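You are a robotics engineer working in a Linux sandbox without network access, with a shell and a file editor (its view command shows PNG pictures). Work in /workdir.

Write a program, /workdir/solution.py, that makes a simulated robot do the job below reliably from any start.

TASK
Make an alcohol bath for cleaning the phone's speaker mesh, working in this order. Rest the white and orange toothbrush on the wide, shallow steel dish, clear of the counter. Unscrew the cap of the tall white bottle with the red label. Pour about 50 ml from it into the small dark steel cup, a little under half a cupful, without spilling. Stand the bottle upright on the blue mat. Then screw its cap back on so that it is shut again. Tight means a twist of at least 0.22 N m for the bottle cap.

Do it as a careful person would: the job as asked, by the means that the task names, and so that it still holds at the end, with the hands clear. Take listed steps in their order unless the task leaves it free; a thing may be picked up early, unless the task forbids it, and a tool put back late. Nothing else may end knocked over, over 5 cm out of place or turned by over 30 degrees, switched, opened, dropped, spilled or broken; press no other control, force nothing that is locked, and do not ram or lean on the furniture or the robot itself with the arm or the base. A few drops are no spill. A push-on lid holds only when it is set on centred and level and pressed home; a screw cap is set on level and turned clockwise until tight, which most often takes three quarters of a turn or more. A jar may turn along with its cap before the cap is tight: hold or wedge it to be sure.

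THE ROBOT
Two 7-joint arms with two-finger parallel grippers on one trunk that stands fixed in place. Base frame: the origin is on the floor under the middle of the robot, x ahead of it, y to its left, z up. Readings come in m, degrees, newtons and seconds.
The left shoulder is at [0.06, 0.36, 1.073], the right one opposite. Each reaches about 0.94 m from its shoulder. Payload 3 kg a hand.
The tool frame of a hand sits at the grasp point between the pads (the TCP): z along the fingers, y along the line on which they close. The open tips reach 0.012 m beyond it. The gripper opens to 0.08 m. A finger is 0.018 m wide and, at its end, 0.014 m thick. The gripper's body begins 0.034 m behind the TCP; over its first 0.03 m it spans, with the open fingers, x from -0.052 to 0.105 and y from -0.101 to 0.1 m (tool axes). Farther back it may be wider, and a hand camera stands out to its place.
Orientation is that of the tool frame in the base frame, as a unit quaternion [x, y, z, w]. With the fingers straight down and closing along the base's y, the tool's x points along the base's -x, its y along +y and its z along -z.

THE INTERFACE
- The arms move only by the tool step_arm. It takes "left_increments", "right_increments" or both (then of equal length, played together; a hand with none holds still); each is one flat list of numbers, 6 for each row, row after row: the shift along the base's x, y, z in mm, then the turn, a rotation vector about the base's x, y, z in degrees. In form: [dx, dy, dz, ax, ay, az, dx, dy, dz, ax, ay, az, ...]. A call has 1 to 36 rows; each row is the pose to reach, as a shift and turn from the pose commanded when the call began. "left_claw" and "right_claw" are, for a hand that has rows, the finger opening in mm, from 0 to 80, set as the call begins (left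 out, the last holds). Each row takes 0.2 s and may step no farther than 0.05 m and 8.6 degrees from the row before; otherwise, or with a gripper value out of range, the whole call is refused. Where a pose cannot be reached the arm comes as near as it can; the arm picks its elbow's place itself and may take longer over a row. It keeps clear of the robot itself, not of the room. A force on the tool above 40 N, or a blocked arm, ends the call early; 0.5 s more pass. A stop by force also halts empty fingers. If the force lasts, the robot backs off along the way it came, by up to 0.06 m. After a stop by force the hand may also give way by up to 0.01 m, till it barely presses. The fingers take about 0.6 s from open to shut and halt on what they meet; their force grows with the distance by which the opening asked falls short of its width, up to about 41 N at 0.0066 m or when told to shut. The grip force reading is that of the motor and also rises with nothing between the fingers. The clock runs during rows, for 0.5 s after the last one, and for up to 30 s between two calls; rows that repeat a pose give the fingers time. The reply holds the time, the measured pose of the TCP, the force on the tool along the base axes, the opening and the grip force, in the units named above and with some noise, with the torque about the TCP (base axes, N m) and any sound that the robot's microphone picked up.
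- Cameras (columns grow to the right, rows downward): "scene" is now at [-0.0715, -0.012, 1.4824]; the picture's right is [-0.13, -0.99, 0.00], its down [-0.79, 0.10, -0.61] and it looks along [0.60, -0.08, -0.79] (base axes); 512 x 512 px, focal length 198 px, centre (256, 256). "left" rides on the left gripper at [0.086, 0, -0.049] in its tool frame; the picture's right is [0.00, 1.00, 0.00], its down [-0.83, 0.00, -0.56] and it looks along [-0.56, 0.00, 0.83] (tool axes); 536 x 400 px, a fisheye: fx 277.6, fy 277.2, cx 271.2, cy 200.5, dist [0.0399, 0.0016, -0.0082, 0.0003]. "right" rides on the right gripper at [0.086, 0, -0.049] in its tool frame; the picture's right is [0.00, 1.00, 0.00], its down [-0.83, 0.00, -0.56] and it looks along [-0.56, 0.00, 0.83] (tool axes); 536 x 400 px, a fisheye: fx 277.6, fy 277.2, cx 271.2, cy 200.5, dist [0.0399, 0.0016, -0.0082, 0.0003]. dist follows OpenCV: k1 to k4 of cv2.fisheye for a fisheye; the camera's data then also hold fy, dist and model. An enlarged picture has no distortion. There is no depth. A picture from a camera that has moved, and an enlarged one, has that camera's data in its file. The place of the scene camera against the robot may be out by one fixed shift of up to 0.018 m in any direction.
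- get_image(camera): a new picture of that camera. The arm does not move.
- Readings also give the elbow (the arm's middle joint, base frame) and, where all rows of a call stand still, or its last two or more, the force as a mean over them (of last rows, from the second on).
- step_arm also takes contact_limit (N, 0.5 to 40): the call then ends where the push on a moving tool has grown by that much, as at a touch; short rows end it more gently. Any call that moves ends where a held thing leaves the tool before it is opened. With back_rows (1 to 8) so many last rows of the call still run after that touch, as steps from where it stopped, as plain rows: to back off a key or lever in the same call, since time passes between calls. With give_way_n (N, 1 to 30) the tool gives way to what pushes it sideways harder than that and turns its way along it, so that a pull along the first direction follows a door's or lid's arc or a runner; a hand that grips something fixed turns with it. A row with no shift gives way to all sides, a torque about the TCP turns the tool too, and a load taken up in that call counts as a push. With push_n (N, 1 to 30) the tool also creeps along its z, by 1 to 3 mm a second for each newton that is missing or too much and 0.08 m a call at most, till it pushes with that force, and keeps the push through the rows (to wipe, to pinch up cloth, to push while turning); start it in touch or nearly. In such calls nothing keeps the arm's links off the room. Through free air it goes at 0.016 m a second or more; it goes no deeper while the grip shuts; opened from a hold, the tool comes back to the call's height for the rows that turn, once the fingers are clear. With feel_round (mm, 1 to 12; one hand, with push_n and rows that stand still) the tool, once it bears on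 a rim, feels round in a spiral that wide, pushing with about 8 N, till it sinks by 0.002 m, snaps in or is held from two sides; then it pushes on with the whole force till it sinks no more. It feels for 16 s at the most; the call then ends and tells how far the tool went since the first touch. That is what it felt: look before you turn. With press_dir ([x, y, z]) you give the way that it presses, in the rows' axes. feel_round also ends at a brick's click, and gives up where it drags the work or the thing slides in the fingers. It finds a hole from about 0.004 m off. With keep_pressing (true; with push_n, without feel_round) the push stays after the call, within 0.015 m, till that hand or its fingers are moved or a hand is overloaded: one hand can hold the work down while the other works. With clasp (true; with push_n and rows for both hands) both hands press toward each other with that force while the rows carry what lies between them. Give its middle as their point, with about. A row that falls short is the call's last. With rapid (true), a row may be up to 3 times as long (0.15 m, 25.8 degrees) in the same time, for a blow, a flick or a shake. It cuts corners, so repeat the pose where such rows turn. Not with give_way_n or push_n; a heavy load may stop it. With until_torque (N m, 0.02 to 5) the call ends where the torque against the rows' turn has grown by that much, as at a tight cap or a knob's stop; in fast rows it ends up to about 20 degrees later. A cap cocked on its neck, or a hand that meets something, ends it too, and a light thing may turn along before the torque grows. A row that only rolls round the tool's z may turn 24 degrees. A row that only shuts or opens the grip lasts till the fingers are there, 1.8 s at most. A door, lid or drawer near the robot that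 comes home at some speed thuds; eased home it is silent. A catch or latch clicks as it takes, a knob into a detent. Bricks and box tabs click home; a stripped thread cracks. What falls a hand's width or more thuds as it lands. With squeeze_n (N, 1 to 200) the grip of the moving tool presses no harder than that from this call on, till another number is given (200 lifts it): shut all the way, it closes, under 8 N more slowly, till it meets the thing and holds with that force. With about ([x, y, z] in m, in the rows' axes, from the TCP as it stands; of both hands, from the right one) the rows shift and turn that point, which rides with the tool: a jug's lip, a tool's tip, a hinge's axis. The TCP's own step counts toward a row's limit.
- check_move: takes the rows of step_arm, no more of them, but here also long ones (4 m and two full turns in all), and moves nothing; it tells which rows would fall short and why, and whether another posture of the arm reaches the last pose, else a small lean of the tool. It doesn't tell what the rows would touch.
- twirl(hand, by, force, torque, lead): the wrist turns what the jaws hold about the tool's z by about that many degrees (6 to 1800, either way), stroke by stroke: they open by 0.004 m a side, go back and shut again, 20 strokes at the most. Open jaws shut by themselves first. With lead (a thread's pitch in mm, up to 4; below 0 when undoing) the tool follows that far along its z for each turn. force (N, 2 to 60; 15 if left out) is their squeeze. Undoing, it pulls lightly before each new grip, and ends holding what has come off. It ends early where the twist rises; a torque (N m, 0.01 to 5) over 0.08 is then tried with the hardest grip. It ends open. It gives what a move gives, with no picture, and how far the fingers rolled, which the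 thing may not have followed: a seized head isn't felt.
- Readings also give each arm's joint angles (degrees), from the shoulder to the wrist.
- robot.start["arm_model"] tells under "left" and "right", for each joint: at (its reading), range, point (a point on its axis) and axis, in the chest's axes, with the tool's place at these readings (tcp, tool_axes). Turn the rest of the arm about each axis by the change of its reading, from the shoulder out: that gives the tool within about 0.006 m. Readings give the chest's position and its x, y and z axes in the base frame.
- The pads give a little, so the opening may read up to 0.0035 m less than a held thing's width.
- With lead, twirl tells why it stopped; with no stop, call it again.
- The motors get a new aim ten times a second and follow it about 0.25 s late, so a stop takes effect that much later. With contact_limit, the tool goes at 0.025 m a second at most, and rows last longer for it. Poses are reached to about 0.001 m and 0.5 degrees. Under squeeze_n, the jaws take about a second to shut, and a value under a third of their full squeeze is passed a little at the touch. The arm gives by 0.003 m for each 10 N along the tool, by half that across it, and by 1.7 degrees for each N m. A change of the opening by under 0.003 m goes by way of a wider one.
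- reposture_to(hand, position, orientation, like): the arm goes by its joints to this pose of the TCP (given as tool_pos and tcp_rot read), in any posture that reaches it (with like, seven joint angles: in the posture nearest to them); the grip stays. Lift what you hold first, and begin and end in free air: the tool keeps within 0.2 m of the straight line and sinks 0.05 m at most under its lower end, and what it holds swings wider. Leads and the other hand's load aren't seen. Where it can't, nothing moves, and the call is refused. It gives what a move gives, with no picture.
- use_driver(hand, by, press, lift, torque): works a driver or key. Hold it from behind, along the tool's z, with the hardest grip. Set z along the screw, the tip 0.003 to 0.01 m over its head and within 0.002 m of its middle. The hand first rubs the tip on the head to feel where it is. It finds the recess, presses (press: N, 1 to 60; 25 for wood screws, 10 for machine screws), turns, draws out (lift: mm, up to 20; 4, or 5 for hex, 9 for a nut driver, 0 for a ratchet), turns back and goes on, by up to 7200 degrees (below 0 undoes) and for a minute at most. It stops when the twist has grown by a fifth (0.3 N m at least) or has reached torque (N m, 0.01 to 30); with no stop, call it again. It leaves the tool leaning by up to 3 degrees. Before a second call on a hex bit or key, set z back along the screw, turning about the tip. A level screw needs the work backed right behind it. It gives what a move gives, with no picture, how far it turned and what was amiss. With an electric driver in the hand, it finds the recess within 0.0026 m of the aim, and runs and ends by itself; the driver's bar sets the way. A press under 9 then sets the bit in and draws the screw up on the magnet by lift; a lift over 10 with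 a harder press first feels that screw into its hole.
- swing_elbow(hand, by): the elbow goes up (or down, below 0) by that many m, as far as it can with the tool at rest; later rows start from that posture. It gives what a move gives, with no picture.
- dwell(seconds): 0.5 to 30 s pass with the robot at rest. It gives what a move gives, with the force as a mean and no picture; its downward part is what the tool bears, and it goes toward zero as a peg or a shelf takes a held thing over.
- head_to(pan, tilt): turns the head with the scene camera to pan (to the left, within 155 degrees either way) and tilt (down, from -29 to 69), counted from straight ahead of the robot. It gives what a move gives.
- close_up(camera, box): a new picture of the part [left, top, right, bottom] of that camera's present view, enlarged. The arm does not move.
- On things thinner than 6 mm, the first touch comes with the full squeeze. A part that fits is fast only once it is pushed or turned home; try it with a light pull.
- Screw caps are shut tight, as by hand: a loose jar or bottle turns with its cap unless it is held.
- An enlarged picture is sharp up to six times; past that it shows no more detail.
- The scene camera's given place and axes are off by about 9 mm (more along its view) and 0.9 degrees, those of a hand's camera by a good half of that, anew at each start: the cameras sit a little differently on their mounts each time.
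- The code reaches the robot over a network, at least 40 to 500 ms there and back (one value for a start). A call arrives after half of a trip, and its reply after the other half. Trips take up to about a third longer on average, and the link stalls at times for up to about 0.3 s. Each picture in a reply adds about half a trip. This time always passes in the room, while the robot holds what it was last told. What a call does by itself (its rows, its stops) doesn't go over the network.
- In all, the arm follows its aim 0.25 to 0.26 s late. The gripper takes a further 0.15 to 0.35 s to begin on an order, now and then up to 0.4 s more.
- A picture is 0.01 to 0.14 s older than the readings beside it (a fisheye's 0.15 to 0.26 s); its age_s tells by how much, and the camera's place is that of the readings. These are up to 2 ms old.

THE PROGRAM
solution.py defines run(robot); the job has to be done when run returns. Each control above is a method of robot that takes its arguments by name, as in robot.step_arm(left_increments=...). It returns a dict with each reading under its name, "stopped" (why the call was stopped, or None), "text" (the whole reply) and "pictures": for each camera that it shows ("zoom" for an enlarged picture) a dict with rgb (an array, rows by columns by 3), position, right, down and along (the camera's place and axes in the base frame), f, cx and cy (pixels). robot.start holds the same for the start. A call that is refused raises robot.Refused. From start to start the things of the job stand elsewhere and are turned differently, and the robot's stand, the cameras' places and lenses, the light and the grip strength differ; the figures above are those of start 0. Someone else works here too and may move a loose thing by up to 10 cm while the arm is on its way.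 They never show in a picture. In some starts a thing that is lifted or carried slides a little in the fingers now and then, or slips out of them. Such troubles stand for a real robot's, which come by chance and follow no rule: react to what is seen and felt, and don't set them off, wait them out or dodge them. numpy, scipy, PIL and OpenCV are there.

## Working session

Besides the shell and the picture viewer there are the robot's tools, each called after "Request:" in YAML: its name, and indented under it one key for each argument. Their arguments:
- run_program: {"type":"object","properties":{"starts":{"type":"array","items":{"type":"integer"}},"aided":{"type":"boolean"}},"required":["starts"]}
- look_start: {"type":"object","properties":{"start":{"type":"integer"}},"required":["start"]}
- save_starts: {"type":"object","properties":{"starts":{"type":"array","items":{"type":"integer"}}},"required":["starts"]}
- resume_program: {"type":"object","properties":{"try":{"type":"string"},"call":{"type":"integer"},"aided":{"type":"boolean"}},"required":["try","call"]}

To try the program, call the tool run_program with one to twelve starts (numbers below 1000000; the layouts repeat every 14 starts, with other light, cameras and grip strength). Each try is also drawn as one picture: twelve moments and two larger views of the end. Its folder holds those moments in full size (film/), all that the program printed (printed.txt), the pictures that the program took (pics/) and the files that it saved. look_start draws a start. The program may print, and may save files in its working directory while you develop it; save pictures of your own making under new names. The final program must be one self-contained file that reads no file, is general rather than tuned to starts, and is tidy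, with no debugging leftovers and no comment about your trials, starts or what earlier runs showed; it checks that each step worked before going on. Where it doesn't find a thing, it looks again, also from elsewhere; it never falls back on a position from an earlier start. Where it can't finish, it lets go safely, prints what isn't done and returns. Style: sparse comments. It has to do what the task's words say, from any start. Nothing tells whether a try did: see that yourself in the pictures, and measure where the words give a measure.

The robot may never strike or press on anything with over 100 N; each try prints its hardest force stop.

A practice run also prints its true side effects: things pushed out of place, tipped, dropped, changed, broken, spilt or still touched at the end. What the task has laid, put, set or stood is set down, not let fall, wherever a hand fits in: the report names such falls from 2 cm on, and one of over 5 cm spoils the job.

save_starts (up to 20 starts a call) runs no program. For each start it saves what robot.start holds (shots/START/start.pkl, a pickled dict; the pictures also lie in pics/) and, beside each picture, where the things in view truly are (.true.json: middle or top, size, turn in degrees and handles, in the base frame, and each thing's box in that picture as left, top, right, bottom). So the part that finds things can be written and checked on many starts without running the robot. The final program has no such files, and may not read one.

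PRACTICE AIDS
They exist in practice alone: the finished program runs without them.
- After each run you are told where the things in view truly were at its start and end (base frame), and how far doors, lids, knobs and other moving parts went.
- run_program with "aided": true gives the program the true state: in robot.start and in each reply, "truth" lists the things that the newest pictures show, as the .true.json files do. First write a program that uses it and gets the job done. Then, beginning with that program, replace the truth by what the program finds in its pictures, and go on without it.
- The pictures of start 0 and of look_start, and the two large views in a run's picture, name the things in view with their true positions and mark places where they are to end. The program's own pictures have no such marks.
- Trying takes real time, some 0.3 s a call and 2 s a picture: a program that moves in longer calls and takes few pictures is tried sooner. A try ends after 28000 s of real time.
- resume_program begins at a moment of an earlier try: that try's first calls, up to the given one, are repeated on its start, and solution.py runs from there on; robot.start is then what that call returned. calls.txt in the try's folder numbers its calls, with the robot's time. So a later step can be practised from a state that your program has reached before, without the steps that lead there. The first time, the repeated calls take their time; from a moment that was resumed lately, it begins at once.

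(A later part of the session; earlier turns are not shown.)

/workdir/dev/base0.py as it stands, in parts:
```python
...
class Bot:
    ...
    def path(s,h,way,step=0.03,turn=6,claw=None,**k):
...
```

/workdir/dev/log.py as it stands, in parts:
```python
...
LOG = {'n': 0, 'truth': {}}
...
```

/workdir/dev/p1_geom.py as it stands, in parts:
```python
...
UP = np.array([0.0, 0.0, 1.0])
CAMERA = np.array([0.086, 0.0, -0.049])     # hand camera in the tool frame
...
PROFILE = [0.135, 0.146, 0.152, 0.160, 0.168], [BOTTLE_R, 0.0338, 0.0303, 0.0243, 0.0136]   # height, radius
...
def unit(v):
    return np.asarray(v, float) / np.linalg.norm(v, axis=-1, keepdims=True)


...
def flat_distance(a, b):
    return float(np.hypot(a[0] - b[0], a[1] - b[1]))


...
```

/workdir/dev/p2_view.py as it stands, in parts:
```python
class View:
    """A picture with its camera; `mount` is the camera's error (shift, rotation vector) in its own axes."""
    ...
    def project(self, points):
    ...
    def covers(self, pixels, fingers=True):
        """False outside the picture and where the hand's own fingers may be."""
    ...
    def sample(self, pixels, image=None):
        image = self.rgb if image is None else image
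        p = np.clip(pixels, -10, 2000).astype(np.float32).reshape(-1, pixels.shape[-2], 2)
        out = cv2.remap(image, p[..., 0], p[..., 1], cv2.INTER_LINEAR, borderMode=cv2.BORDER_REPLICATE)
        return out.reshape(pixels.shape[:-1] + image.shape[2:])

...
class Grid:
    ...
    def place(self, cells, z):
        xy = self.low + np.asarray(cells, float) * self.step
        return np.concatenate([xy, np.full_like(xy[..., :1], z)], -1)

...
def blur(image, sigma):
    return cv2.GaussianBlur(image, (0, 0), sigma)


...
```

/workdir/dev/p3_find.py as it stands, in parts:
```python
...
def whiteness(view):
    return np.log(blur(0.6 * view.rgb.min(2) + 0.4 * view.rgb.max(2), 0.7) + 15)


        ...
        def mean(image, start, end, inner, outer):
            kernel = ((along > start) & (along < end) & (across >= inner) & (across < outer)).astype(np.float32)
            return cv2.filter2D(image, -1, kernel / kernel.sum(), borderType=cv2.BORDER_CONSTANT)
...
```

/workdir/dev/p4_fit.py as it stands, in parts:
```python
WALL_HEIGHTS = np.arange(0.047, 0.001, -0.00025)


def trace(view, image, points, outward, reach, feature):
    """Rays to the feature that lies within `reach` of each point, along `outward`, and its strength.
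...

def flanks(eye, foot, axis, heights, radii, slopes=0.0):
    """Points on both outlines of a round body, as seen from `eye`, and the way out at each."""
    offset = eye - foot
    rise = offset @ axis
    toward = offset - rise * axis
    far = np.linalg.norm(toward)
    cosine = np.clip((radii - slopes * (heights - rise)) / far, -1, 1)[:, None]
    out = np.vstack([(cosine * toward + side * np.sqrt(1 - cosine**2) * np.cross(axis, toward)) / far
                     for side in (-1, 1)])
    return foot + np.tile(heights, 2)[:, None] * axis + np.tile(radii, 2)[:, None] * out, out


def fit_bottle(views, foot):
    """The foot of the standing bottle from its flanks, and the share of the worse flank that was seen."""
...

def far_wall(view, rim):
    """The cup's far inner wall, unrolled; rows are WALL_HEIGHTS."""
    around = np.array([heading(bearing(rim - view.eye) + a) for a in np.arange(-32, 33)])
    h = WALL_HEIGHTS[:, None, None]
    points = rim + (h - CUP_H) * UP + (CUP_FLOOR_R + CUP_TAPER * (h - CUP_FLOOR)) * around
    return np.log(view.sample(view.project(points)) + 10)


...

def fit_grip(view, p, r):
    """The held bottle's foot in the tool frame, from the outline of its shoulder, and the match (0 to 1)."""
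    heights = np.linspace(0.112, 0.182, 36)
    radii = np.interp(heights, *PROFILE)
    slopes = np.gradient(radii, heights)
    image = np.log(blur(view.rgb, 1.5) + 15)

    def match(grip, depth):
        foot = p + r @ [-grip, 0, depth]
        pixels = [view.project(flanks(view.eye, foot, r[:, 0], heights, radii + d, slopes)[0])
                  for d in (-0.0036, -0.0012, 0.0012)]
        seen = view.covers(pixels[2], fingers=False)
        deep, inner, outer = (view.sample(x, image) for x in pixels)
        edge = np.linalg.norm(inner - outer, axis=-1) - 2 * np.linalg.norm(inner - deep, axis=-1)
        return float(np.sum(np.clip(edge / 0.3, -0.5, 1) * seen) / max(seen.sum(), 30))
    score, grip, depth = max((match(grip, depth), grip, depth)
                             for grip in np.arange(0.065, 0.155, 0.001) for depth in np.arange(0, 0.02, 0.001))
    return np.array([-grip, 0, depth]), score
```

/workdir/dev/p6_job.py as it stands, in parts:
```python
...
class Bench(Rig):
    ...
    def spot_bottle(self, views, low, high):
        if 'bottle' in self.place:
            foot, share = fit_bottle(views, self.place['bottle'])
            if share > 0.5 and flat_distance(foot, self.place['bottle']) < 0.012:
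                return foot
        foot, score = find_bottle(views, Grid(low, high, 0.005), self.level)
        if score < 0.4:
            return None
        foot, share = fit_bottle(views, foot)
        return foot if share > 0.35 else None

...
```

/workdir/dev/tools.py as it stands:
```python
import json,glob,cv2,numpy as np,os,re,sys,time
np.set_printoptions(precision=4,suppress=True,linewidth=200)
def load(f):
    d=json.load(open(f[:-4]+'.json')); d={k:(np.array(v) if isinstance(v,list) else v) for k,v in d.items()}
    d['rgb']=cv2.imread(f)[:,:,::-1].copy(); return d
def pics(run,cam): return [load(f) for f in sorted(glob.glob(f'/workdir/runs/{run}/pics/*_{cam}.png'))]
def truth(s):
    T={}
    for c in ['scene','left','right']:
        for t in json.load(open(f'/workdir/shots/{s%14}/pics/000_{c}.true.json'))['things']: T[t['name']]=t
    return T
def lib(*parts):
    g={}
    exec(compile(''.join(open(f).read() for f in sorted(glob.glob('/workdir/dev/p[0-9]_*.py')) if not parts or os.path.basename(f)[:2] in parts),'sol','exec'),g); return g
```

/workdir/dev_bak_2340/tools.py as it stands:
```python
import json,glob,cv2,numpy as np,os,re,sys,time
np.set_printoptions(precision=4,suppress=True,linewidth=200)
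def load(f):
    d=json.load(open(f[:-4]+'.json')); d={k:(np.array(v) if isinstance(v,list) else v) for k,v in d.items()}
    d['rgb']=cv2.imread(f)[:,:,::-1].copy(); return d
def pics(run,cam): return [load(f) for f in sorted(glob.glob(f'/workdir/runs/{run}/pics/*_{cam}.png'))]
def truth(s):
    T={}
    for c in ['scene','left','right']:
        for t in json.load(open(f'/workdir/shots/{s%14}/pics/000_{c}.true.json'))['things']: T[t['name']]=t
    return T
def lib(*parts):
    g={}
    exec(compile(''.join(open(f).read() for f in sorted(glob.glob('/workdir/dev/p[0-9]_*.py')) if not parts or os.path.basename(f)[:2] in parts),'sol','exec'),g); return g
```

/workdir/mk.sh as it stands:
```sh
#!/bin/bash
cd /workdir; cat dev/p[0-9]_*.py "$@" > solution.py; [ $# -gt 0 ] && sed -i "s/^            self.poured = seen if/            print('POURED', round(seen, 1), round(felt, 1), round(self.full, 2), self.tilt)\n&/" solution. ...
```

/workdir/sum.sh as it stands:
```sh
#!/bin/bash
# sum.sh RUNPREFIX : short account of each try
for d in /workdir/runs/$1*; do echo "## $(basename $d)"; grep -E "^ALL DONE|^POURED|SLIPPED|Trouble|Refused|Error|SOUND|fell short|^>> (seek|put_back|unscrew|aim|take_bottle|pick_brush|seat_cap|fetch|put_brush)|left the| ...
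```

View /workdir/v/a.png

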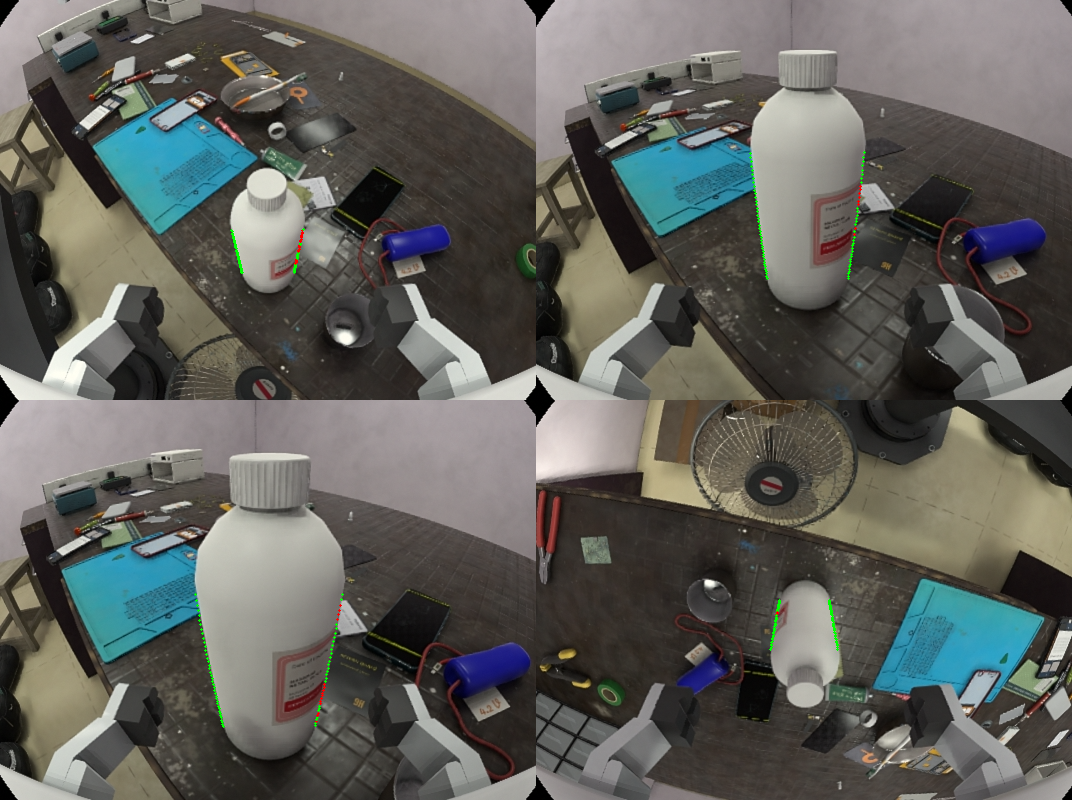

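```bash
cd /workdir && cat > dev/t14.py <<'EOF'
import sys; sys.path.insert(0,'dev')
from tools import *
g=lib('p1','p2','p3','p4'); globals().update(g)
def outline(eye, foot, axis, heights, margin=0.0):
    radii = np.interp(heights, *PROFILE)
    slopes = np.gradient(radii, heights)
    offset = eye - foot
    rise = offset @ axis
    toward = offset - rise * axis
    far = np.linalg.norm(toward)
    cosine = np.clip((radii - slopes * (heights - rise)) / far, -1, 1)[:, None]
    out = np.vstack([(cosine * toward + side * np.sqrt(1 - cosine**2) * np.cross(axis, toward)) / far
                     for side in (-1, 1)])
    return foot + np.tile(heights, 2)[:, None] * axis + np.tile(radii, 2)[:, None] * out, unit(out - np.tile(slopes, 2)[:, None] * axis)

def fit2(views, foot):
    heights = np.linspace(0.012, 0.152, 48)
    images = [whiteness(v) for v in views]
    foot, share = np.array(foot, float), 0.0
    for span in (0.009, 0.004, 0.002):
        gaps, normals = [], []
        for view, image in zip(views, images):
            points, out = outline(view.eye, foot, UP, heights)
            rays, strength = trace(view, image, points, out, span, 'fall')
            offset = points - view.eye
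            gap = np.sum((rays * np.sum(offset * rays, 1, keepdims=True) - offset) * out, 1)
            gaps.append(np.where((strength > 0.06) & (abs(np.sum(unit(offset) * out, 1)) < 0.01), gap, np.nan))
            normals.append(out[:, :2])
        gaps, normals = np.array(gaps), np.array(normals)
        seen = np.isfinite(gaps)
        if seen.sum() < 16:
            return foot, 0.0
        shift = least_squares(lambda x: np.r_[(gaps - normals @ x)[seen] * 1000, x * 30], np.zeros(2),
                              loss='cauchy', f_scale=0.5, x_scale=0.001).x
        foot[:2] += shift
        share = float((abs(gaps - normals @ shift) < 0.001).reshape(-1, 2, 48).mean((0, 2)).min())
    return foot, share
rng=np.random.default_rng(0)
R={'near':[], 'mid':[], 'above':[], 'high':[]}
for run in sorted(os.listdir('runs')):
    if run[:3] not in ('014','016','017','018'): continue
    txt=open(f'runs/{run}/printed.txt').read()
    m=re.findall(r'calibrate \(\[(.*?)\]',txt); mount=np.array(m[-1].split(),float)
    t=np.array(truth(int(run.split('start')[1]))['alcohol bottle']['centre']); t[2]=0.8003
    last=None
    for d in pics(run,'right')[:22]:
        if last is not None and np.linalg.norm(last-d['position'])<0.002: continue
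        last=d['position']; far=flat_distance(last,t)
        if last[2]<1.05 and far<0.09: break
        kind='high' if last[2]>1.05 else 'near' if far<0.135 else 'mid'
        if kind=='high' and abs(d['along'][2]+0.813)<0.01 : kind='above'
        v=View(d,'right',mount)
        if far<0.1 or not v.covers(v.project(t+0.08*UP)): continue
        s=t+np.r_[rng.normal(0,0.003,2),0]
        a=fit_bottle([v],s); b=fit2([v],s); u=unit((t-last)*[1,1,0]); w=np.cross(UP,u)
        row=[(a[0]-t)@u*1000,(a[0]-t)@w*1000,a[1],(b[0]-t)@u*1000,(b[0]-t)@w*1000,b[1]]
        R[kind].append(row)
        if kind!='high' and (min(a[1],b[1])<0.55): print(run,kind,np.round(row,2))
for k,v in R.items():
    v=np.array(v); print(k,len(v)); print('  mean',v.mean(0).round(2),'sd',v.std(0).round(2),'min',v.min(0).round(2),'max',v.max(0).round(2))
EOF
python3 dev/t14.py
```

```text
016_start6 above [-3.92 -0.88  0.45 -3.47 -0.8   0.44]
018_start20 above [-3.39  0.86  0.4  -2.86  0.96  0.44]
018_start20 near [-3.34  0.02  0.45 -3.16  0.06  0.54]
018_start20 above [ 5.05  3.21  0.57 -2.02  1.17  0.42]
018_start20 near [-3.3   0.31  0.45 -3.25  0.29  0.56]
018_start20 above [-3.58  1.19  0.35 -2.4   1.43  0.42]
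018_start22 near [-21.26  -4.45   0.32 -21.    -4.3    0.29]
near 24
  mean [-2.86 -0.19  0.8  -2.83 -0.19  0.81] sd [3.95 1.31 0.18 3.9  1.29 0.16] min [-21.26  -4.45   0.32 -21.    -4.3    0.29] max [-0.22  1.67  0.98 -0.16  1.65  0.96]
mid 24
  mean [-3.26  0.18  0.86 -3.28  0.17  0.83] sd [1.04 1.02 0.12 1.02 1.02 0.09] min [-5.6  -1.38  0.65 -5.37 -1.41  0.67] max [-1.03  1.97  1.   -1.    1.95  0.96]
above 26
  mean [-2.98  0.36  0.87 -2.95  0.3   0.82] sd [1.92 1.08 0.21 1.07 0.94 0.19] min [-5.47 -0.99  0.35 -5.27 -0.95  0.42] max [ 5.05  3.21  1.   -0.66  2.04  0.94]
high 105
  mean [-5.18  0.42  0.94 -4.33  0.18  0.88] sd [5.91 2.67 0.15 1.68 0.97 0.13] min [-62.72  -2.08   0.    -7.98  -2.1    0.06] max [-0.54 25.83  1.   -0.83  2.11  0.96]
```

```bash
cd /workdir && python3 - <<'EOF'
s=open('dev/p4_fit.py').read()
a=s.index('def flanks('); b=s.index('def far_wall(')
s=s[:a]+'''def flanks(eye, foot, axis, heights):
    """Points on both outlines of the bottle, as seen from `eye`, and the way out at each."""
    radii = np.interp(heights, *PROFILE)
    slopes = np.gradient(radii, heights)
    rise = (eye - foot) @ axis
    toward = eye - foot - rise * axis
    far = np.linalg.norm(toward)
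    cosine = np.clip((radii - slopes * (heights - rise)) / far, -1, 1)[:, None]
    out = np.vstack([(cosine * toward + side * np.sqrt(1 - cosine**2) * np.cross(axis, toward)) / far
                     for side in (-1, 1)])
    heights, radii, slopes = (np.tile(x, 2)[:, None] for x in (heights, radii, slopes))
    return foot + heights * axis + radii * out, unit(out - slopes * axis)


def fit_bottle(views, foot):
    """The foot of the standing bottle from its flanks, and the share of the worse flank that was seen."""
    images = [whiteness(v) for v in views]
    foot, share = np.array(foot, float), 0.0
    for span in (0.009, 0.004, 0.002):
        gaps, normals = [], []
        for view, image in zip(views, images):
            points, out = flanks(view.eye, foot, UP, np.linspace(0.012, 0.152, 48))
            rays, strength = trace(view, image, points, out, span, 'fall')
            sight = points - view.eye
            gap = np.sum((rays * np.linalg.norm(sight, axis=1, keepdims=True) - sight) * out, 1) - GLOW
            gaps.append(np.where((strength > 0.06) & (abs(np.sum(unit(sight) * out, 1)) < 0.01), gap, np.nan))
            normals.append(out[:, :2])
        gaps, normals = np.array(gaps), np.array(normals)
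        seen = np.isfinite(gaps)
        if seen.sum() < 16:
            return foot, 0.0
        shift = least_squares(lambda x: np.r_[(gaps - normals @ x)[seen] * 1000, 30 * x], np.zeros(2),
                              loss='cauchy', f_scale=0.5, x_scale=0.001).x
        foot[:2] += shift
        share = float((abs(gaps - normals @ shift) < 0.001).reshape(len(views), 2, -1).mean((0, 2)).min())
    return foot, share


'''+s[b:]
a=s.index('def fit_grip(')
s=s[:a]+'''def fit_grip(view, p, r):
    """The held bottle's foot in the tool frame, from the outline of its shoulder, and the match (0 to 1)."""
    image = np.log(blur(view.rgb, 1.5) + 15)

    def match(hold):
        points, out = flanks(view.eye, p + r @ hold, r[:, 0], np.linspace(0.112, 0.182, 36))
        pixels = view.project(points + np.array([-0.003, -0.001, 0.001])[:, None, None] * out)
        seen = view.covers(pixels[2], fingers=False)
        deep, inner, outer = view.sample(pixels, image)
        edge = np.linalg.norm(inner - outer, axis=-1) - 2 * np.linalg.norm(inner - deep, axis=-1)
        return float(np.sum(np.clip(edge / 0.3, -0.5, 1) * seen) / max(seen.sum(), 30))
    hold = max(np.mgrid[-0.155:-0.065:0.001, 0:1, 0:0.02:0.001].reshape(3, -1).T, key=match)
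    return hold, match(hold)


'''
s=s.replace("WALL_HEIGHTS = np.arange(0.047, 0.001, -0.00025)\n","WALL_HEIGHTS = np.arange(0.047, 0.001, -0.00025)\nGLOW = 0.0004       # a white thing looks wider by this much a side\n")
open('dev/p4_fit.py','w').write(s)
s=open('dev/p6_job.py').read()
s=s.replace("if share > 0.5 and flat_distance(foot, self.place['bottle']) < 0.012:","if share > 0.33 and flat_distance(foot, self.place['bottle']) < 0.012:")
s=s.replace("return foot if share > 0.35 else None","return foot if share > 0.3 else None")
open('dev/p6_job.py','w').write(s)
EOF
python3 dev/t14.py | tail -9
cat > dev/t11.py <<'EOF'
import sys; sys.path.insert(0,'dev')
from tools import *
g=lib('p1','p2','p3','p4'); globals().update(g)
for run in ['017_start11','016_start6','017_start13','018_start22','018_start13']:
  txt=open(f'runs/{run}/printed.txt').read()
  m=re.findall(r'calibrate \(\[(.*?)\]',txt); mount=np.array(m[-1].split(),float)
  P=[d for d in pics(run,'right') if abs(d['along'][2])<0.7]
  keep=[]
  for d in P:
    if not keep or np.linalg.norm(keep[-1]['position']-d['position'])>0.002: keep.append(d)
    else: keep[-1]=d
  out=[]
  for d in keep[2:14]:
    v=View(d,'right',mount); A=np.column_stack([d[k] for k in ('right','down','along')]); C=np.array([[0,1,0],[-0.829,0,-0.559],[-0.559,0,0.829]]).T
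    r=A@C.T; p=d['position']-r@CAMERA
    t=time.time(); h,s=fit_grip(v,p,r); out.append(f'{-h[0]*1000:.0f}/{h[2]*1000:.0f}/{s:.2f}')
  print(run,' '.join(out),round(time.time()-t,2))
EOF
python3 dev/t11.py; grep GRIP runs/018_start22/printed.txt | head -12
```

```text
018_start22 near [-19.23  -4.21   0.23 -21.    -4.3    0.29]
near 24
  mean [-1.29 -0.19  0.81 -2.83 -0.19  0.81] sd [3.85 1.28 0.18 3.9  1.29 0.16] min [-19.23  -4.21   0.23 -21.    -4.3    0.29] max [ 1.33  1.68  0.98 -0.16  1.65  0.96]
mid 24
  mean [-0.92  0.17  0.85 -3.28  0.17  0.83] sd [0.99 1.02 0.1  1.02 1.02 0.09] min [-3.04 -1.46  0.65 -5.37 -1.41  0.67] max [ 1.27  1.98  0.98 -1.    1.95  0.96]
above 26
  mean [-0.74  0.28  0.88 -2.95  0.3   0.82] sd [1.   0.93 0.19 1.07 0.94 0.19] min [-2.93 -0.97  0.48 -5.27 -0.95  0.42] max [ 1.42  2.05  1.   -0.66  2.04  0.94]
high 105
  mean [-1.24  0.17  0.93 -4.33  0.18  0.88] sd [1.26 0.99 0.14 1.68 0.97 0.13] min [-4.37 -2.07  0.06 -7.98 -2.1   0.06] max [ 1.99  2.08  1.   -0.83  2.11  0.96]
017_start11 74/5/0.83 75/5/0.88 74/5/0.91 73/5/0.92 73/5/0.86 73/6/0.83 73/5/0.94 73/5/0.89 73/5/0.94 73/6/0.85 73/5/0.88 73/6/0.85 0.38
016_start6 113/5/0.57 114/5/0.66 74/5/0.93 74/6/0.91 74/6/0.91 74/6/0.83 74/6/0.84 74/6/0.83 101/4/0.34 74/6/0.83 74/6/0.83 74/6/0.84 0.38
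017_start13 75/5/0.76 75/5/0.73 134/12/0.68 133/12/0.75 133/12/0.74 133/11/0.79 133/11/0.88 133/12/0.83 133/12/0.60 133/11/0.81 134/13/0.60 133/12/0.82 0.37
018_start22 116/7/0.54 116/7/0.67 77/3/0.87 76/3/0.92 76/3/0.90 76/3/0.89 76/3/0.81 76/3/0.90 76/3/0.91 76/3/0.92 77/3/0.77 76/3/0.79 0.38
018_start13 89/5/0.60 89/6/0.61 75/4/0.84 75/4/0.92 75/4/0.91 75/4/0.90 75/4/0.85 76/4/0.39 75/4/0.86 75/4/0.88 75/4/0.91 75/4/0.73 0.37
   GRIP 0.115 true 0.116 depth 0.004 true 0.007
   GRIP 0.116 true 0.116 depth 0.006 true 0.007
   GRIP 0.076 true 0.076 depth 0.002 true 0.003
   GRIP 0.076 true 0.076 depth 0.003 true 0.004
   GRIP 0.076 true 0.075 depth 0.003 true 0.004
   GRIP 0.076 true 0.075 depth 0.002 true 0.004
   GRIP 0.075 true 0.076 depth 0.003 true 0.004
   GRIP 0.074 true 0.075 depth 0.003 true 0.004
   GRIP 0.076 true 0.076 depth 0.004 true 0.003
   GRIP 0.076 true 0.075 depth 0.004 true 0.003
   GRIP 0.076 true 0.075 depth 0.003 true 0.004
   GRIP 0.076 true 0.076 depth 0.003 true 0.003
```

```bash
cd /workdir && cat > dev/tail.py <<'EOF'
import sys
_run = run
def run(robot):
    for t in robot.start.get('truth') or []: LOG['truth'][t['name']] = t
    try: _run(robot)
    except Exception: traceback.print_exc(file=sys.stdout)
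    print('=' * 3000)
EOF
sed -i 's/\^ALL DONE|/^ALL DONE|^Done|^Stopped|^Not done|^A hand|/' sum.sh; ./mk.sh dev/log.py dev/tail.py
```

```text
1395 solution.py
```

Request:
run_program:
  starts: [20,100,101,102,103,104,105,106]

```text
start 20: the program ran to its end; ended at 544 s after 203 calls; force stops 0; side effects: none; picture: runs/019_start20/film.png
truly, at the start (base frame, m): toothbrush middle [0.506, -0.017, 0.809], turned -113.0 degrees; steel parts dish middle [0.8, 0.06, 0.821], turned -90.0 degrees; alcohol bottle middle [0.553, -0.226, 0.893], turned 9.0 degrees; steel rinse cup middle [0.56, -0.355, 0.826], turned -60.0 degrees; silicone repair mat middle [0.578, 0.087, 0.802], turned -90.0 degrees; bottle cap middle [0.553, -0.226, 0.98], turned 9.0 degrees; speaker mesh middle [0.56, -0.355, 0.805], turned -60.0 degrees; red lead middle [0.676, -0.348, 0.805]; battery pack middle [0.725, -0.376, 0.815], turned -37.0 degrees; black wrapper middle [0.637, -0.249, 0.8]; pry pick middle [0.571, 0.193, 0.802], turned -80.0 degrees; short lead middle [0.732, -0.333, 0.803]; sim tray middle [0.671, 0.086, 0.803], turned -100.0 degrees; pink swivel cap middle [0.705, 0.073, 0.808], turned to -0.0 degrees (shut 0.0, open 360.0); phone back cover middle [0.68, 0.173, 0.808], turned 94.0 degrees; pink screwdriver middle [0.698, 0.018, 0.806], turned 83.0 degrees
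truly, at the end (base frame, m): toothbrush middle [0.826, 0.047, 0.835], turned 160.0 degrees; steel parts dish middle [0.8, 0.06, 0.821], turned -90.0 degrees; alcohol bottle middle [0.577, 0.083, 0.895], turned 49.0 degrees; steel rinse cup middle [0.56, -0.355, 0.826], turned -60.0 degrees; silicone repair mat middle [0.578, 0.087, 0.802], turned -90.0 degrees; bottle cap middle [0.577, 0.083, 0.982], turned 1.0 degrees; sim tray middle [0.671, 0.086, 0.803], turned -100.0 degrees; pink screwdriver middle [0.698, 0.018, 0.806], turned 83.0 degrees; sim card middle [0.671, 0.087, 0.803], turned -101.0 degrees; pink swivel cap middle [0.705, 0.073, 0.808], turned to -0.0 degrees (shut 0.0, open 360.0); glue tube middle [0.708, -0.099, 0.809], turned -165.0 degrees; pry pick middle [0.571, 0.193, 0.802], turned -80.0 degrees; tape roll middle [0.758, -0.046, 0.816], turned -31.0 degrees; phone back cover middle [0.68, 0.173, 0.808], turned 94.0 degrees; microfibre cloth middle [0.637, -0.175, 0.805]; opened phone middle [0.519, 0.34, 0.81], turned -80.0 degrees
truly, parts that move: pink swivel cap turns from 0 (shut) to 360 (open) degrees: -0 at the start, -0 to -0 on the way, -0 at the end; green swivel cap turns from 0 (shut) to 360 (open) degrees: 0 at the start, 0 to 0 on the way, 0 at the end
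================================================================================================================================================================================================================================================================================================================================================================================================================================================================================================================================================================================================================================================================================================================================================================================================================================================================================================================================================================================================================================================================================================================================================================================================================================================================================================================================================================================================================================================================================================================================================================================================================================================================================================================================================================================================================================================================================================================================================================================================================================================================================================================================================================================================================================================================================================================================================================================================================================================================================================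===================================================================================================

start 100: the program ran to its end; ended at 558 s after 232 calls; force stops 0; side effects: none; picture: runs/019_start100/film.png
truly, at the start (base frame, m): toothbrush middle [0.506, 0.033, 0.809], turned -113.0 degrees; steel parts dish middle [0.8, 0.11, 0.821], turned -90.0 degrees; alcohol bottle middle [0.519, -0.372, 0.893], turned 136.0 degrees; steel rinse cup middle [0.679, -0.454, 0.826], turned -33.0 degrees; silicone repair mat middle [0.578, 0.137, 0.802], turned -90.0 degrees; bottle cap middle [0.519, -0.372, 0.98], turned 136.0 degrees; red lead middle [0.676, -0.298, 0.805]; black wrapper middle [0.637, -0.199, 0.8]; microfibre cloth middle [0.638, -0.124, 0.805]; main board middle [0.55, -0.53, 0.801], turned -78.0 degrees; pink screwdriver middle [0.698, 0.068, 0.806], turned 83.0 degrees; glue tube middle [0.708, -0.049, 0.809], turned -165.0 degrees; sim tray middle [0.671, 0.136, 0.803], turned -100.0 degrees; battery pack middle [0.726, -0.326, 0.815], turned -37.0 degrees; camera module middle [0.675, -0.149, 0.806], turned -115.0 degrees; pink swivel cap middle [0.705, 0.123, 0.808], turned to -0.0 degrees (shut 0.0, open 360.0)
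truly, at the end (base frame, m): toothbrush middle [0.831, 0.096, 0.836], turned 163.0 degrees; steel parts dish middle [0.8, 0.11, 0.821], turned -90.0 degrees; alcohol bottle middle [0.574, 0.134, 0.895], turned 165.0 degrees; steel rinse cup middle [0.679, -0.454, 0.826], turned -33.0 degrees; silicone repair mat middle [0.578, 0.137, 0.802], turned -90.0 degrees; bottle cap middle [0.574, 0.134, 0.982], turned -30.0 degrees; sim tray middle [0.671, 0.136, 0.803], turned -100.0 degrees; sim card middle [0.671, 0.137, 0.803], turned -101.0 degrees; pink screwdriver middle [0.698, 0.068, 0.806], turned 83.0 degrees; pink swivel cap middle [0.705, 0.123, 0.808], turned to -0.0 degrees (shut 0.0, open 360.0); glue tube middle [0.708, -0.049, 0.809], turned -165.0 degrees; pry pick middle [0.571, 0.243, 0.802], turned -80.0 degrees; tape roll middle [0.758, 0.004, 0.816], turned -31.0 degrees; phone back cover middle [0.68, 0.224, 0.808], turned 94.0 degrees; microfibre cloth middle [0.638, -0.124, 0.805]; old battery middle [0.69, -0.132, 0.802], turned -124.0 degrees
truly, parts that move: pink swivel cap turns from 0 (shut) to 360 (open) degrees: -0 at the start, -0 to -0 on the way, -0 at the end; third left small parts cabinet drawer slides from 0 (shut) to 125 (open) mm: 0 at the start, 0 to 0 on the way, 0 at the end; second left small parts cabinet drawer slides from 0 (shut) to 125 (open) mm: 0 at the start, 0 to 0 on the way, 0 at the end; bottom left small parts cabinet drawer slides from 0 (shut) to 125 (open) mm: 0 at the start, 0 to 0 on the way, 0 at the end
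================================================================================================================================================================================================================================================================================================================================================================================================================================================================================================================================================================================================================================================================================================================================================================================================================================================================================================================================================================================================================================================================================================================================================================================================================================================================================================================================================================================================================================================================================================================================================================================================================================================================================================================================================================================================================================================================================================================================================================================================================================================================================================================================================================================================================================================================================================================================================================================================================================================================================================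===================================================================================================

start 101: the program ran to its end; ended at 624 s after 237 calls; force stops 0; side effects: none; picture: runs/019_start101/film.png
truly, at the start (base frame, m): toothbrush middle [0.556, -0.017, 0.809], turned -113.0 degrees; steel parts dish middle [0.85, 0.06, 0.821], turned -90.0 degrees; alcohol bottle middle [0.621, -0.279, 0.893], turned 34.0 degrees; steel rinse cup middle [0.684, -0.479, 0.826], turned 179.0 degrees; silicone repair mat middle [0.628, 0.087, 0.802], turned -90.0 degrees; bottle cap middle [0.621, -0.279, 0.98], turned 34.0 degrees; sim tray middle [0.721, 0.086, 0.803], turned -100.0 degrees; pry pick middle [0.621, 0.193, 0.802], turned -80.0 degrees; pink screwdriver middle [0.748, 0.018, 0.806], turned 83.0 degrees; phone back cover middle [0.73, 0.173, 0.808], turned 94.0 degrees
truly, at the end (base frame, m): toothbrush middle [0.882, 0.047, 0.837], turned 161.0 degrees; steel parts dish middle [0.85, 0.06, 0.821], turned -90.0 degrees; alcohol bottle middle [0.615, 0.099, 0.895], turned 67.0 degrees; steel rinse cup middle [0.684, -0.479, 0.826], turned 179.0 degrees; silicone repair mat middle [0.628, 0.087, 0.802], turned -90.0 degrees; bottle cap middle [0.615, 0.099, 0.982], turned -128.0 degrees; sim tray middle [0.721, 0.086, 0.803], turned -100.0 degrees; sim card middle [0.721, 0.087, 0.803], turned -101.0 degrees; pink screwdriver middle [0.748, 0.018, 0.806], turned 83.0 degrees; pink swivel cap middle [0.755, 0.073, 0.808], turned to 0.0 degrees (shut 0.0, open 360.0); pry pick middle [0.621, 0.193, 0.802], turned -80.0 degrees; phone back cover middle [0.73, 0.173, 0.808], turned 94.0 degrees; glue tube middle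 [0.758, -0.099, 0.809], turned -165.0 degrees; opened phone middle [0.569, 0.34, 0.81], turned -80.0 degrees; tape roll middle [0.808, -0.046, 0.816], turned -31.0 degrees; microfibre cloth middle [0.688, -0.174, 0.805]
truly, parts that move: pink swivel cap turns from 0 (shut) to 360 (open) degrees: -0 at the start, -0 to -0 on the way, 0 at the end; green swivel cap turns from 0 (shut) to 360 (open) degrees: 0 at the start, 0 to 0 on the way, 0 at the end
================================================================================================================================================================================================================================================================================================================================================================================================================================================================================================================================================================================================================================================================================================================================================================================================================================================================================================================================================================================================================================================================================================================================================================================================================================================================================================================================================================================================================================================================================================================================================================================================================================================================================================================================================================================================================================================================================================================================================================================================================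===================================================================================================================================================================================================================================================================================================================================================================================================================================================================================================================================================================================

start 102: the program ran to its end; ended at 557 s after 224 calls; force stops 0; side effects: none; picture: runs/019_start102/film.png
truly, at the start (base frame, m): toothbrush middle [0.506, 0.033, 0.809], turned -113.0 degrees; steel parts dish middle [0.8, 0.11, 0.821], turned -90.0 degrees; alcohol bottle middle [0.535, -0.125, 0.893], turned 84.0 degrees; steel rinse cup middle [0.517, -0.384, 0.826], turned -152.0 degrees; silicone repair mat middle [0.578, 0.137, 0.802], turned -90.0 degrees; bottle cap middle [0.535, -0.125, 0.98], turned 84.0 degrees; red lead middle [0.676, -0.298, 0.805]; speaker mesh middle [0.517, -0.384, 0.805], turned -152.0 degrees; black wrapper middle [0.637, -0.199, 0.8]; lead connector middle [0.704, -0.263, 0.802], turned -100.0 degrees; battery pack middle [0.726, -0.326, 0.815], turned -37.0 degrees; camera module middle [0.675, -0.149, 0.806], turned -115.0 degrees; microfibre cloth middle [0.637, -0.124, 0.805]; short lead middle [0.732, -0.283, 0.803]; sim tray middle [0.671, 0.136, 0.803], turned -100.0 degrees; pink swivel cap middle [0.705, 0.123, 0.808], turned to -0.0 degrees (shut 0.0, open 360.0)
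truly, at the end (base frame, m): toothbrush middle [0.825, 0.097, 0.835], turned 163.0 degrees; steel parts dish middle [0.8, 0.11, 0.821], turned -90.0 degrees; alcohol bottle middle [0.575, 0.136, 0.895], turned 101.0 degrees; steel rinse cup middle [0.517, -0.384, 0.826], turned -152.0 degrees; silicone repair mat middle [0.578, 0.137, 0.802], turned -90.0 degrees; bottle cap middle [0.575, 0.136, 0.982], turned -107.0 degrees; sim tray middle [0.671, 0.136, 0.803], turned -100.0 degrees; sim card middle [0.671, 0.137, 0.803], turned -101.0 degrees; pink screwdriver middle [0.698, 0.068, 0.806], turned 83.0 degrees; pink swivel cap middle [0.705, 0.123, 0.808], turned to -0.0 degrees (shut 0.0, open 360.0); pry pick middle [0.571, 0.243, 0.802], turned -80.0 degrees; glue tube middle [0.708, -0.049, 0.809], turned -165.0 degrees; tape roll middle [0.758, 0.004, 0.816], turned -31.0 degrees; phone back cover middle [0.68, 0.223, 0.808], turned 94.0 degrees; microfibre cloth middle [0.637, -0.124, 0.805]; opened phone middle [0.519, 0.39, 0.81], turned -80.0 degrees
truly, parts that move: pink swivel cap turns from 0 (shut) to 360 (open) degrees: -0 at the start, -0 to -0 on the way, -0 at the end
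================================================================================================================================================================================================================================================================================================================================================================================================================================================================================================================================================================================================================================================================================================================================================================================================================================================================================================================================================================================================================================================================================================================================================================================================================================================================================================================================================================================================================================================================================================================================================================================================================================================================================================================================================================================================================================================================================================================================================================================================================================================================================================================================================================================================================================================================================================================================================================================================================================================================================================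===================================================================================================

start 103: the program ran to its end; ended at 561 s after 225 calls; force stops 0; side effects: none; picture: runs/019_start103/film.png
truly, at the start (base frame, m): toothbrush middle [0.456, 0.033, 0.809], turned -113.0 degrees; steel parts dish middle [0.75, 0.11, 0.821], turned -90.0 degrees; alcohol bottle middle [0.467, -0.353, 0.893], turned -1.0 degrees; steel rinse cup middle [0.57, -0.446, 0.826], turned 126.0 degrees; silicone repair mat middle [0.528, 0.137, 0.802], turned -90.0 degrees; bottle cap middle [0.467, -0.353, 0.98], turned -1.0 degrees; pry pick middle [0.521, 0.243, 0.802], turned -80.0 degrees
truly, at the end (base frame, m): toothbrush middle [0.776, 0.099, 0.835], turned 162.0 degrees; steel parts dish middle [0.75, 0.11, 0.821], turned -90.0 degrees; alcohol bottle middle [0.526, 0.133, 0.895], turned 28.0 degrees; steel rinse cup middle [0.57, -0.446, 0.826], turned 126.0 degrees; silicone repair mat middle [0.528, 0.137, 0.802], turned -90.0 degrees; bottle cap middle [0.526, 0.133, 0.982], turned -176.0 degrees; sim tray middle [0.621, 0.136, 0.803], turned -100.0 degrees; sim card middle [0.621, 0.137, 0.803], turned -101.0 degrees; pink screwdriver middle [0.648, 0.068, 0.806], turned 83.0 degrees; pink swivel cap middle [0.655, 0.123, 0.808], turned to -0.0 degrees (shut 0.0, open 360.0); glue tube middle [0.658, -0.049, 0.809], turned -165.0 degrees; pry pick middle [0.521, 0.243, 0.802], turned -80.0 degrees; tape roll middle [0.708, 0.004, 0.816], turned -31.0 degrees; phone back cover middle [0.63, 0.223, 0.808], turned 94.0 degrees; microfibre cloth middle [0.587, -0.125, 0.805]; old battery middle [0.64, -0.132, 0.802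], turned -124.0 degrees
truly, parts that move: pink swivel cap turns from 0 (shut) to 360 (open) degrees: -0 at the start, -0 to -0 on the way, -0 at the end
================================================================================================================================================================================================================================================================================================================================================================================================================================================================================================================================================================================================================================================================================================================================================================================================================================================================================================================================================================================================================================================================================================================================================================================================================================================================================================================================================================================================================================================================================================================================================================================================================================================================================================================================================================================================================================================================================================================================================================================================================================================================================================================================================================================================================================================================================================================================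===================================================================================================================================================================================================================================================================

start 104: the program ran to its end; ended at 567 s after 229 calls; force stops 0; side effects: none; picture: runs/019_start104/film.png
truly, at the start (base frame, m): toothbrush middle [0.506, -0.017, 0.809], turned -113.0 degrees; steel parts dish middle [0.8, 0.06, 0.821], turned -90.0 degrees; alcohol bottle middle [0.553, -0.226, 0.893], turned 9.0 degrees; steel rinse cup middle [0.56, -0.355, 0.826], turned -60.0 degrees; silicone repair mat middle [0.578, 0.087, 0.802], turned -90.0 degrees; bottle cap middle [0.553, -0.226, 0.98], turned 9.0 degrees; speaker mesh middle [0.56, -0.355, 0.805], turned -60.0 degrees; sim tray middle [0.671, 0.086, 0.803], turned -100.0 degrees; red lead middle [0.676, -0.348, 0.805]; pry pick middle [0.571, 0.193, 0.802], turned -80.0 degrees; phone back cover middle [0.68, 0.173, 0.808], turned 94.0 degrees; pink swivel cap middle [0.705, 0.073, 0.808], turned to -0.0 degrees (shut 0.0, open 360.0); pink screwdriver middle [0.698, 0.018, 0.806], turned 83.0 degrees; main board middle [0.55, -0.58, 0.801], turned -78.0 degrees; battery pack middle [0.726, -0.376, 0.815], turned -37.0 degrees; black wrapper middle [0.637, -0.249, 0.8]
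truly, at the end (base frame, m): toothbrush middle [0.833, 0.046, 0.837], turned 160.0 degrees; steel parts dish middle [0.8, 0.06, 0.821], turned -90.0 degrees; alcohol bottle middle [0.576, 0.086, 0.895], turned 39.0 degrees; steel rinse cup middle [0.56, -0.355, 0.826], turned -60.0 degrees; silicone repair mat middle [0.578, 0.087, 0.802], turned -90.0 degrees; bottle cap middle [0.576, 0.086, 0.982], turned -169.0 degrees; sim tray middle [0.672, 0.086, 0.803], turned -99.0 degrees; pink screwdriver middle [0.698, 0.018, 0.806], turned 84.0 degrees; sim card middle [0.671, 0.087, 0.803], turned -101.0 degrees; pink swivel cap middle [0.705, 0.073, 0.808], turned to 0.0 degrees (shut 0.0, open 360.0); glue tube middle [0.708, -0.099, 0.809], turned -165.0 degrees; pry pick middle [0.572, 0.193, 0.802], turned -80.0 degrees; tape roll middle [0.758, -0.046, 0.816], turned -31.0 degrees; phone back cover middle [0.68, 0.173, 0.808], turned 94.0 degrees; microfibre cloth middle [0.637, -0.174, 0.805]; opened phone middle [0.519, 0.34, 0.81], turned -80.0 degrees
truly, parts that move: pink swivel cap turns from 0 (shut) to 360 (open) degrees: -0 at the start, -0 to -0 on the way, 0 at the end
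================================================================================================================================================================================================================================================================================================================================================================================================================================================================================================================================================================================================================================================================================================================================================================================================================================================================================================================================================================================================================================================================================================================================================================================================================================================================================================================================================================================================================================================================================================================================================================================================================================================================================================================================================================================================================================================================================================================================================================================================================================================================================================================================================================================================================================================================================================================================================================================================================================================================================================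===================================================================================================

start 105: the program ran to its end; ended at 541 s after 224 calls; force stops 0; side effects: none; picture: runs/019_start105/film.png
truly, at the start (base frame, m): toothbrush middle [0.506, -0.017, 0.809], turned -113.0 degrees; steel parts dish middle [0.8, 0.06, 0.821], turned -90.0 degrees; alcohol bottle middle [0.501, -0.328, 0.893], turned 71.0 degrees; steel rinse cup middle [0.594, -0.492, 0.826], turned -153.0 degrees; silicone repair mat middle [0.578, 0.087, 0.802], turned -90.0 degrees; bottle cap middle [0.501, -0.328, 0.98], turned 71.0 degrees; sim tray middle [0.671, 0.086, 0.803], turned -100.0 degrees; pry pick middle [0.571, 0.193, 0.802], turned -80.0 degrees; pink screwdriver middle [0.698, 0.018, 0.806], turned 83.0 degrees; pink swivel cap middle [0.705, 0.073, 0.808], turned to -0.0 degrees (shut 0.0, open 360.0); phone back cover middle [0.68, 0.173, 0.808], turned 94.0 degrees; main board middle [0.55, -0.58, 0.801], turned -78.0 degrees; glue tube middle [0.708, -0.099, 0.809], turned -165.0 degrees; tape roll middle [0.758, -0.046, 0.816], turned -31.0 degrees; microfibre cloth middle [0.638, -0.174, 0.805]; red lead middle [0.676, -0.348, 0.805]
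truly, at the end (base frame, m): toothbrush middle [0.836, 0.045, 0.838], turned 161.0 degrees; steel parts dish middle [0.8, 0.06, 0.821], turned -90.0 degrees; alcohol bottle middle [0.577, 0.084, 0.895], turned 100.0 degrees; steel rinse cup middle [0.594, -0.492, 0.826], turned -153.0 degrees; silicone repair mat middle [0.578, 0.087, 0.802], turned -90.0 degrees; bottle cap middle [0.577, 0.084, 0.982], turned 82.0 degrees; sim tray middle [0.671, 0.086, 0.803], turned -99.0 degrees; sim card middle [0.671, 0.087, 0.803], turned -101.0 degrees; pink screwdriver middle [0.698, 0.018, 0.806], turned 83.0 degrees; pink swivel cap middle [0.705, 0.073, 0.808], turned to -0.0 degrees (shut 0.0, open 360.0); pry pick middle [0.571, 0.193, 0.802], turned -80.0 degrees; glue tube middle [0.708, -0.099, 0.809], turned -165.0 degrees; tape roll middle [0.758, -0.046, 0.816], turned -31.0 degrees; phone back cover middle [0.68, 0.173, 0.808], turned 94.0 degrees; opened phone middle [0.519, 0.34, 0.81], turned -80.0 degrees; microfibre cloth middle [0.638, -0.174, 0.805]
truly, parts that move: pink swivel cap turns from 0 (shut) to 360 (open) degrees: -0 at the start, -0 to -0 on the way, -0 at the end; green swivel cap turns from 0 (shut) to 360 (open) degrees: 0 at the start, 0 to 0 on the way, 0 at the end; red swivel cap turns from 0 (shut) to 360 (open) degrees: 0.1 at the start, 0.1 to 0.1 on the way, 0.1 at the end
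================================================================================================================================================================================================================================================================================================================================================================================================================================================================================================================================================================================================================================================================================================================================================================================================================================================================================================================================================================================================================================================================================================================================================================================================================================================================================================================================================================================================================================================================================================================================================================================================================================================================================================================================================================================================================================================================================================================================================================================================================================================================================================================================================================================================================================================================================================================================================================================================================================================================================================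===================================================================================================

start 106: the program ran to its end; ended at 526 s after 212 calls; force stops 0; side effects: none; picture: runs/019_start106/film.png
truly, at the start (base frame, m): toothbrush middle [0.506, 0.033, 0.809], turned -113.0 degrees; steel parts dish middle [0.8, 0.11, 0.821], turned -90.0 degrees; alcohol bottle middle [0.516, -0.173, 0.893], turned -114.0 degrees; steel rinse cup middle [0.494, -0.304, 0.826], turned 15.0 degrees; silicone repair mat middle [0.578, 0.137, 0.802], turned -90.0 degrees; bottle cap middle [0.516, -0.173, 0.98], turned -114.0 degrees; pry pick middle [0.571, 0.243, 0.802], turned -80.0 degrees; sim tray middle [0.671, 0.136, 0.803], turned -100.0 degrees; phone back cover middle [0.68, 0.223, 0.808], turned 94.0 degrees; pink swivel cap middle [0.705, 0.123, 0.808], turned to -0.0 degrees (shut 0.0, open 360.0); pink screwdriver middle [0.698, 0.068, 0.806], turned 83.0 degrees; opened phone middle [0.519, 0.39, 0.811], turned -80.0 degrees; red lead middle [0.676, -0.298, 0.805]
truly, at the end (base frame, m): toothbrush middle [0.83, 0.098, 0.836], turned 164.0 degrees; steel parts dish middle [0.8, 0.11, 0.821], turned -90.0 degrees; alcohol bottle middle [0.578, 0.14, 0.895], turned -91.0 degrees; steel rinse cup middle [0.494, -0.304, 0.826], turned 15.0 degrees; silicone repair mat middle [0.577, 0.137, 0.802], turned -90.0 degrees; bottle cap middle [0.578, 0.14, 0.982], turned -139.0 degrees; sim tray middle [0.671, 0.136, 0.803], turned -100.0 degrees; sim card middle [0.671, 0.137, 0.803], turned -101.0 degrees; pink screwdriver middle [0.698, 0.068, 0.806], turned 83.0 degrees; pink swivel cap middle [0.705, 0.123, 0.808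], turned to -0.0 degrees (shut 0.0, open 360.0); pry pick middle [0.571, 0.243, 0.802], turned -80.0 degrees; glue tube middle [0.708, -0.049, 0.809], turned -165.0 degrees; phone back cover middle [0.68, 0.223, 0.808], turned 94.0 degrees; tape roll middle [0.758, 0.004, 0.816], turned -31.0 degrees; microfibre cloth middle [0.637, -0.125, 0.805]; opened phone middle [0.519, 0.39, 0.81], turned -80.0 degrees
truly, parts that move: pink swivel cap turns from 0 (shut) to 360 (open) degrees: -0 at the start, -0 to -0 on the way, -0 at the end
===========================================================================================================================================================================================================================================================================================================================================================================================================================================================================================================================================================================================================================================================================================================================================================================================================================================================================================================================================================================================================================================================================================================================================================================================================================================================================================================================================================================================================================================================================================================================================================================================================================================================================================================================================================================================================================================================================================================================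========================================================================================================================================================================================================================================================================================================================================================================================================================================================================================================================================================================================================================================================================
```

```bash
cd /workdir; ./sum.sh 019; python3 - <<'EOF'
import re,glob,numpy as np
for f in sorted(glob.glob('/workdir/runs/01[89]*/printed.txt')):
    t=open(f).read(); S={}
    for n,v in re.findall(r'SPOT (\w+) True \[(.*?)\]',t.split('>> close_on_bottle')[0]): S.setdefault(n,[]).append(np.array(v.split(),float))
    print(f.split('/')[-2],{n:round(float(np.ptp(v,axis=0).max())*1000) for n,v in S.items()}, 'False:',re.findall(r'SPOT (\w+) False',t))
EOF
```

```text
## 019_start100
pick_brush;put_brush;take_bottle;unscrew; -271.0 off;aim (81.0000);POURED 50.8 42.9 2.44 90.0;seat_cap; sank; 222.0 tight;Done: the cup holds about 51 ml.;
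74/0 
## 019_start101
pick_brush;put_brush;take_bottle;unscrew; -271.0 off;aim (81.0000);POURED 42.1 44.2 2.43 89.5;POURED 52.7 49.4 2.43 90.0;seat_cap; , tilt: [-11.2, 51.9]; 262.0 tight;Done: the cup holds about 53 ml.;
74/0 81/0 
## 019_start102
pick_brush;put_brush;take_bottle;unscrew; -271.0 off;aim (81.0000);POURED 57.1 58.4 2.43 90.0;seat_cap; sank; 232.0 tight;Done: the cup holds about 57 ml.;
115/0 76/0 
## 019_start103
pick_brush;put_brush;take_bottle;unscrew; -271.0 off;aim (81.0000);POURED 52.1 44.8 2.42 90.0;seat_cap; sank; 222.0 tight;Done: the cup holds about 52 ml.;
114/0 72/0 80/0 70/0 
## 019_start104
pick_brush;put_brush;take_bottle;unscrew; -271.0 off;aim (81.0000);POURED 52.1 44.2 2.4 90.0;seat_cap; sank; 262.0 tight;Done: the cup holds about 52 ml.;
115/0 73/0 
## 019_start105
pick_brush;put_brush;take_bottle;seek (right,bottle);unscrew; -441.0 off;aim (81.0000);POURED 46.4 52.6 2.44 90.0;seat_cap; sank; 262.0 tight;Done: the cup holds about 46 ml.;
76/0 
## 019_start106
pick_brush;put_brush;take_bottle;unscrew; -441.0 off;aim (81.0000);POURED 49.6 48.1 2.44 89.5;seat_cap; 262.0 tight;Done: the cup holds about 50 ml.;
115/0 73/0 
## 019_start20
pick_brush;put_brush;take_bottle;unscrew; -441.0 off;aim (81.0000);POURED 44.6 35.1 2.39 89.5;POURED 61.6 61.0 2.39 90.0;seat_cap; 262.0 tight;Done: the cup holds about 62 ml.;
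114/0 75/0 81/0 
018_start13 {'mat': 0, 'brush': 6, 'dish': 2, 'bottle': 4, 'cup': 0} False: []
018_start20 {'mat': 0, 'brush': 4, 'dish': 2, 'bottle': 11, 'cup': 0} False: ['bottle', 'bottle', 'bottle', 'bottle', 'bottle', 'bottle']
018_start21 {'mat': 0, 'brush': 5, 'dish': 2, 'cup': 0, 'bottle': 2} False: ['bottle']
018_start22 {'mat': 0, 'brush': 11, 'dish': 2, 'bottle': 5, 'cup': 0} False: []
018_start23 {'mat': 0, 'brush': 12, 'dish': 2, 'bottle': 4, 'cup': 0} False: []
018_start24 {'mat': 0, 'brush': 11, 'dish': 2, 'bottle': 3, 'cup': 0} False: []
018_start25 {'mat': 0, 'brush': 5, 'dish': 2, 'bottle': 2, 'cup': 0} False: []
018_start26 {'mat': 0, 'brush': 4, 'dish': 2, 'bottle': 3, 'cup': 0} False: []
019_start100 {'mat': 0, 'brush': 7, 'dish': 2, 'bottle': 1, 'cup': 0} False: []
019_start101 {'mat': 0, 'brush': 3, 'dish': 0, 'bottle': 1, 'cup': 0} False: []
019_start102 {'mat': 0, 'brush': 12, 'dish': 2, 'bottle': 2, 'cup': 0} False: []
019_start103 {'mat': 0, 'brush': 10, 'dish': 2, 'bottle': 1, 'cup': 0} False: []
019_start104 {'mat': 0, 'brush': 3, 'dish': 0, 'bottle': 2, 'cup': 0} False: []
019_start105 {'mat': 0, 'brush': 3, 'dish': 2, 'bottle': 1, 'cup': 0} False: ['bottle']
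019_start106 {'mat': 0, 'brush': 5, 'dish': 2, 'bottle': 2, 'cup': 0} False: []
019_start20 {'mat': 0, 'brush': 4, 'dish': 2, 'bottle': 2, 'cup': 0} False: []
```

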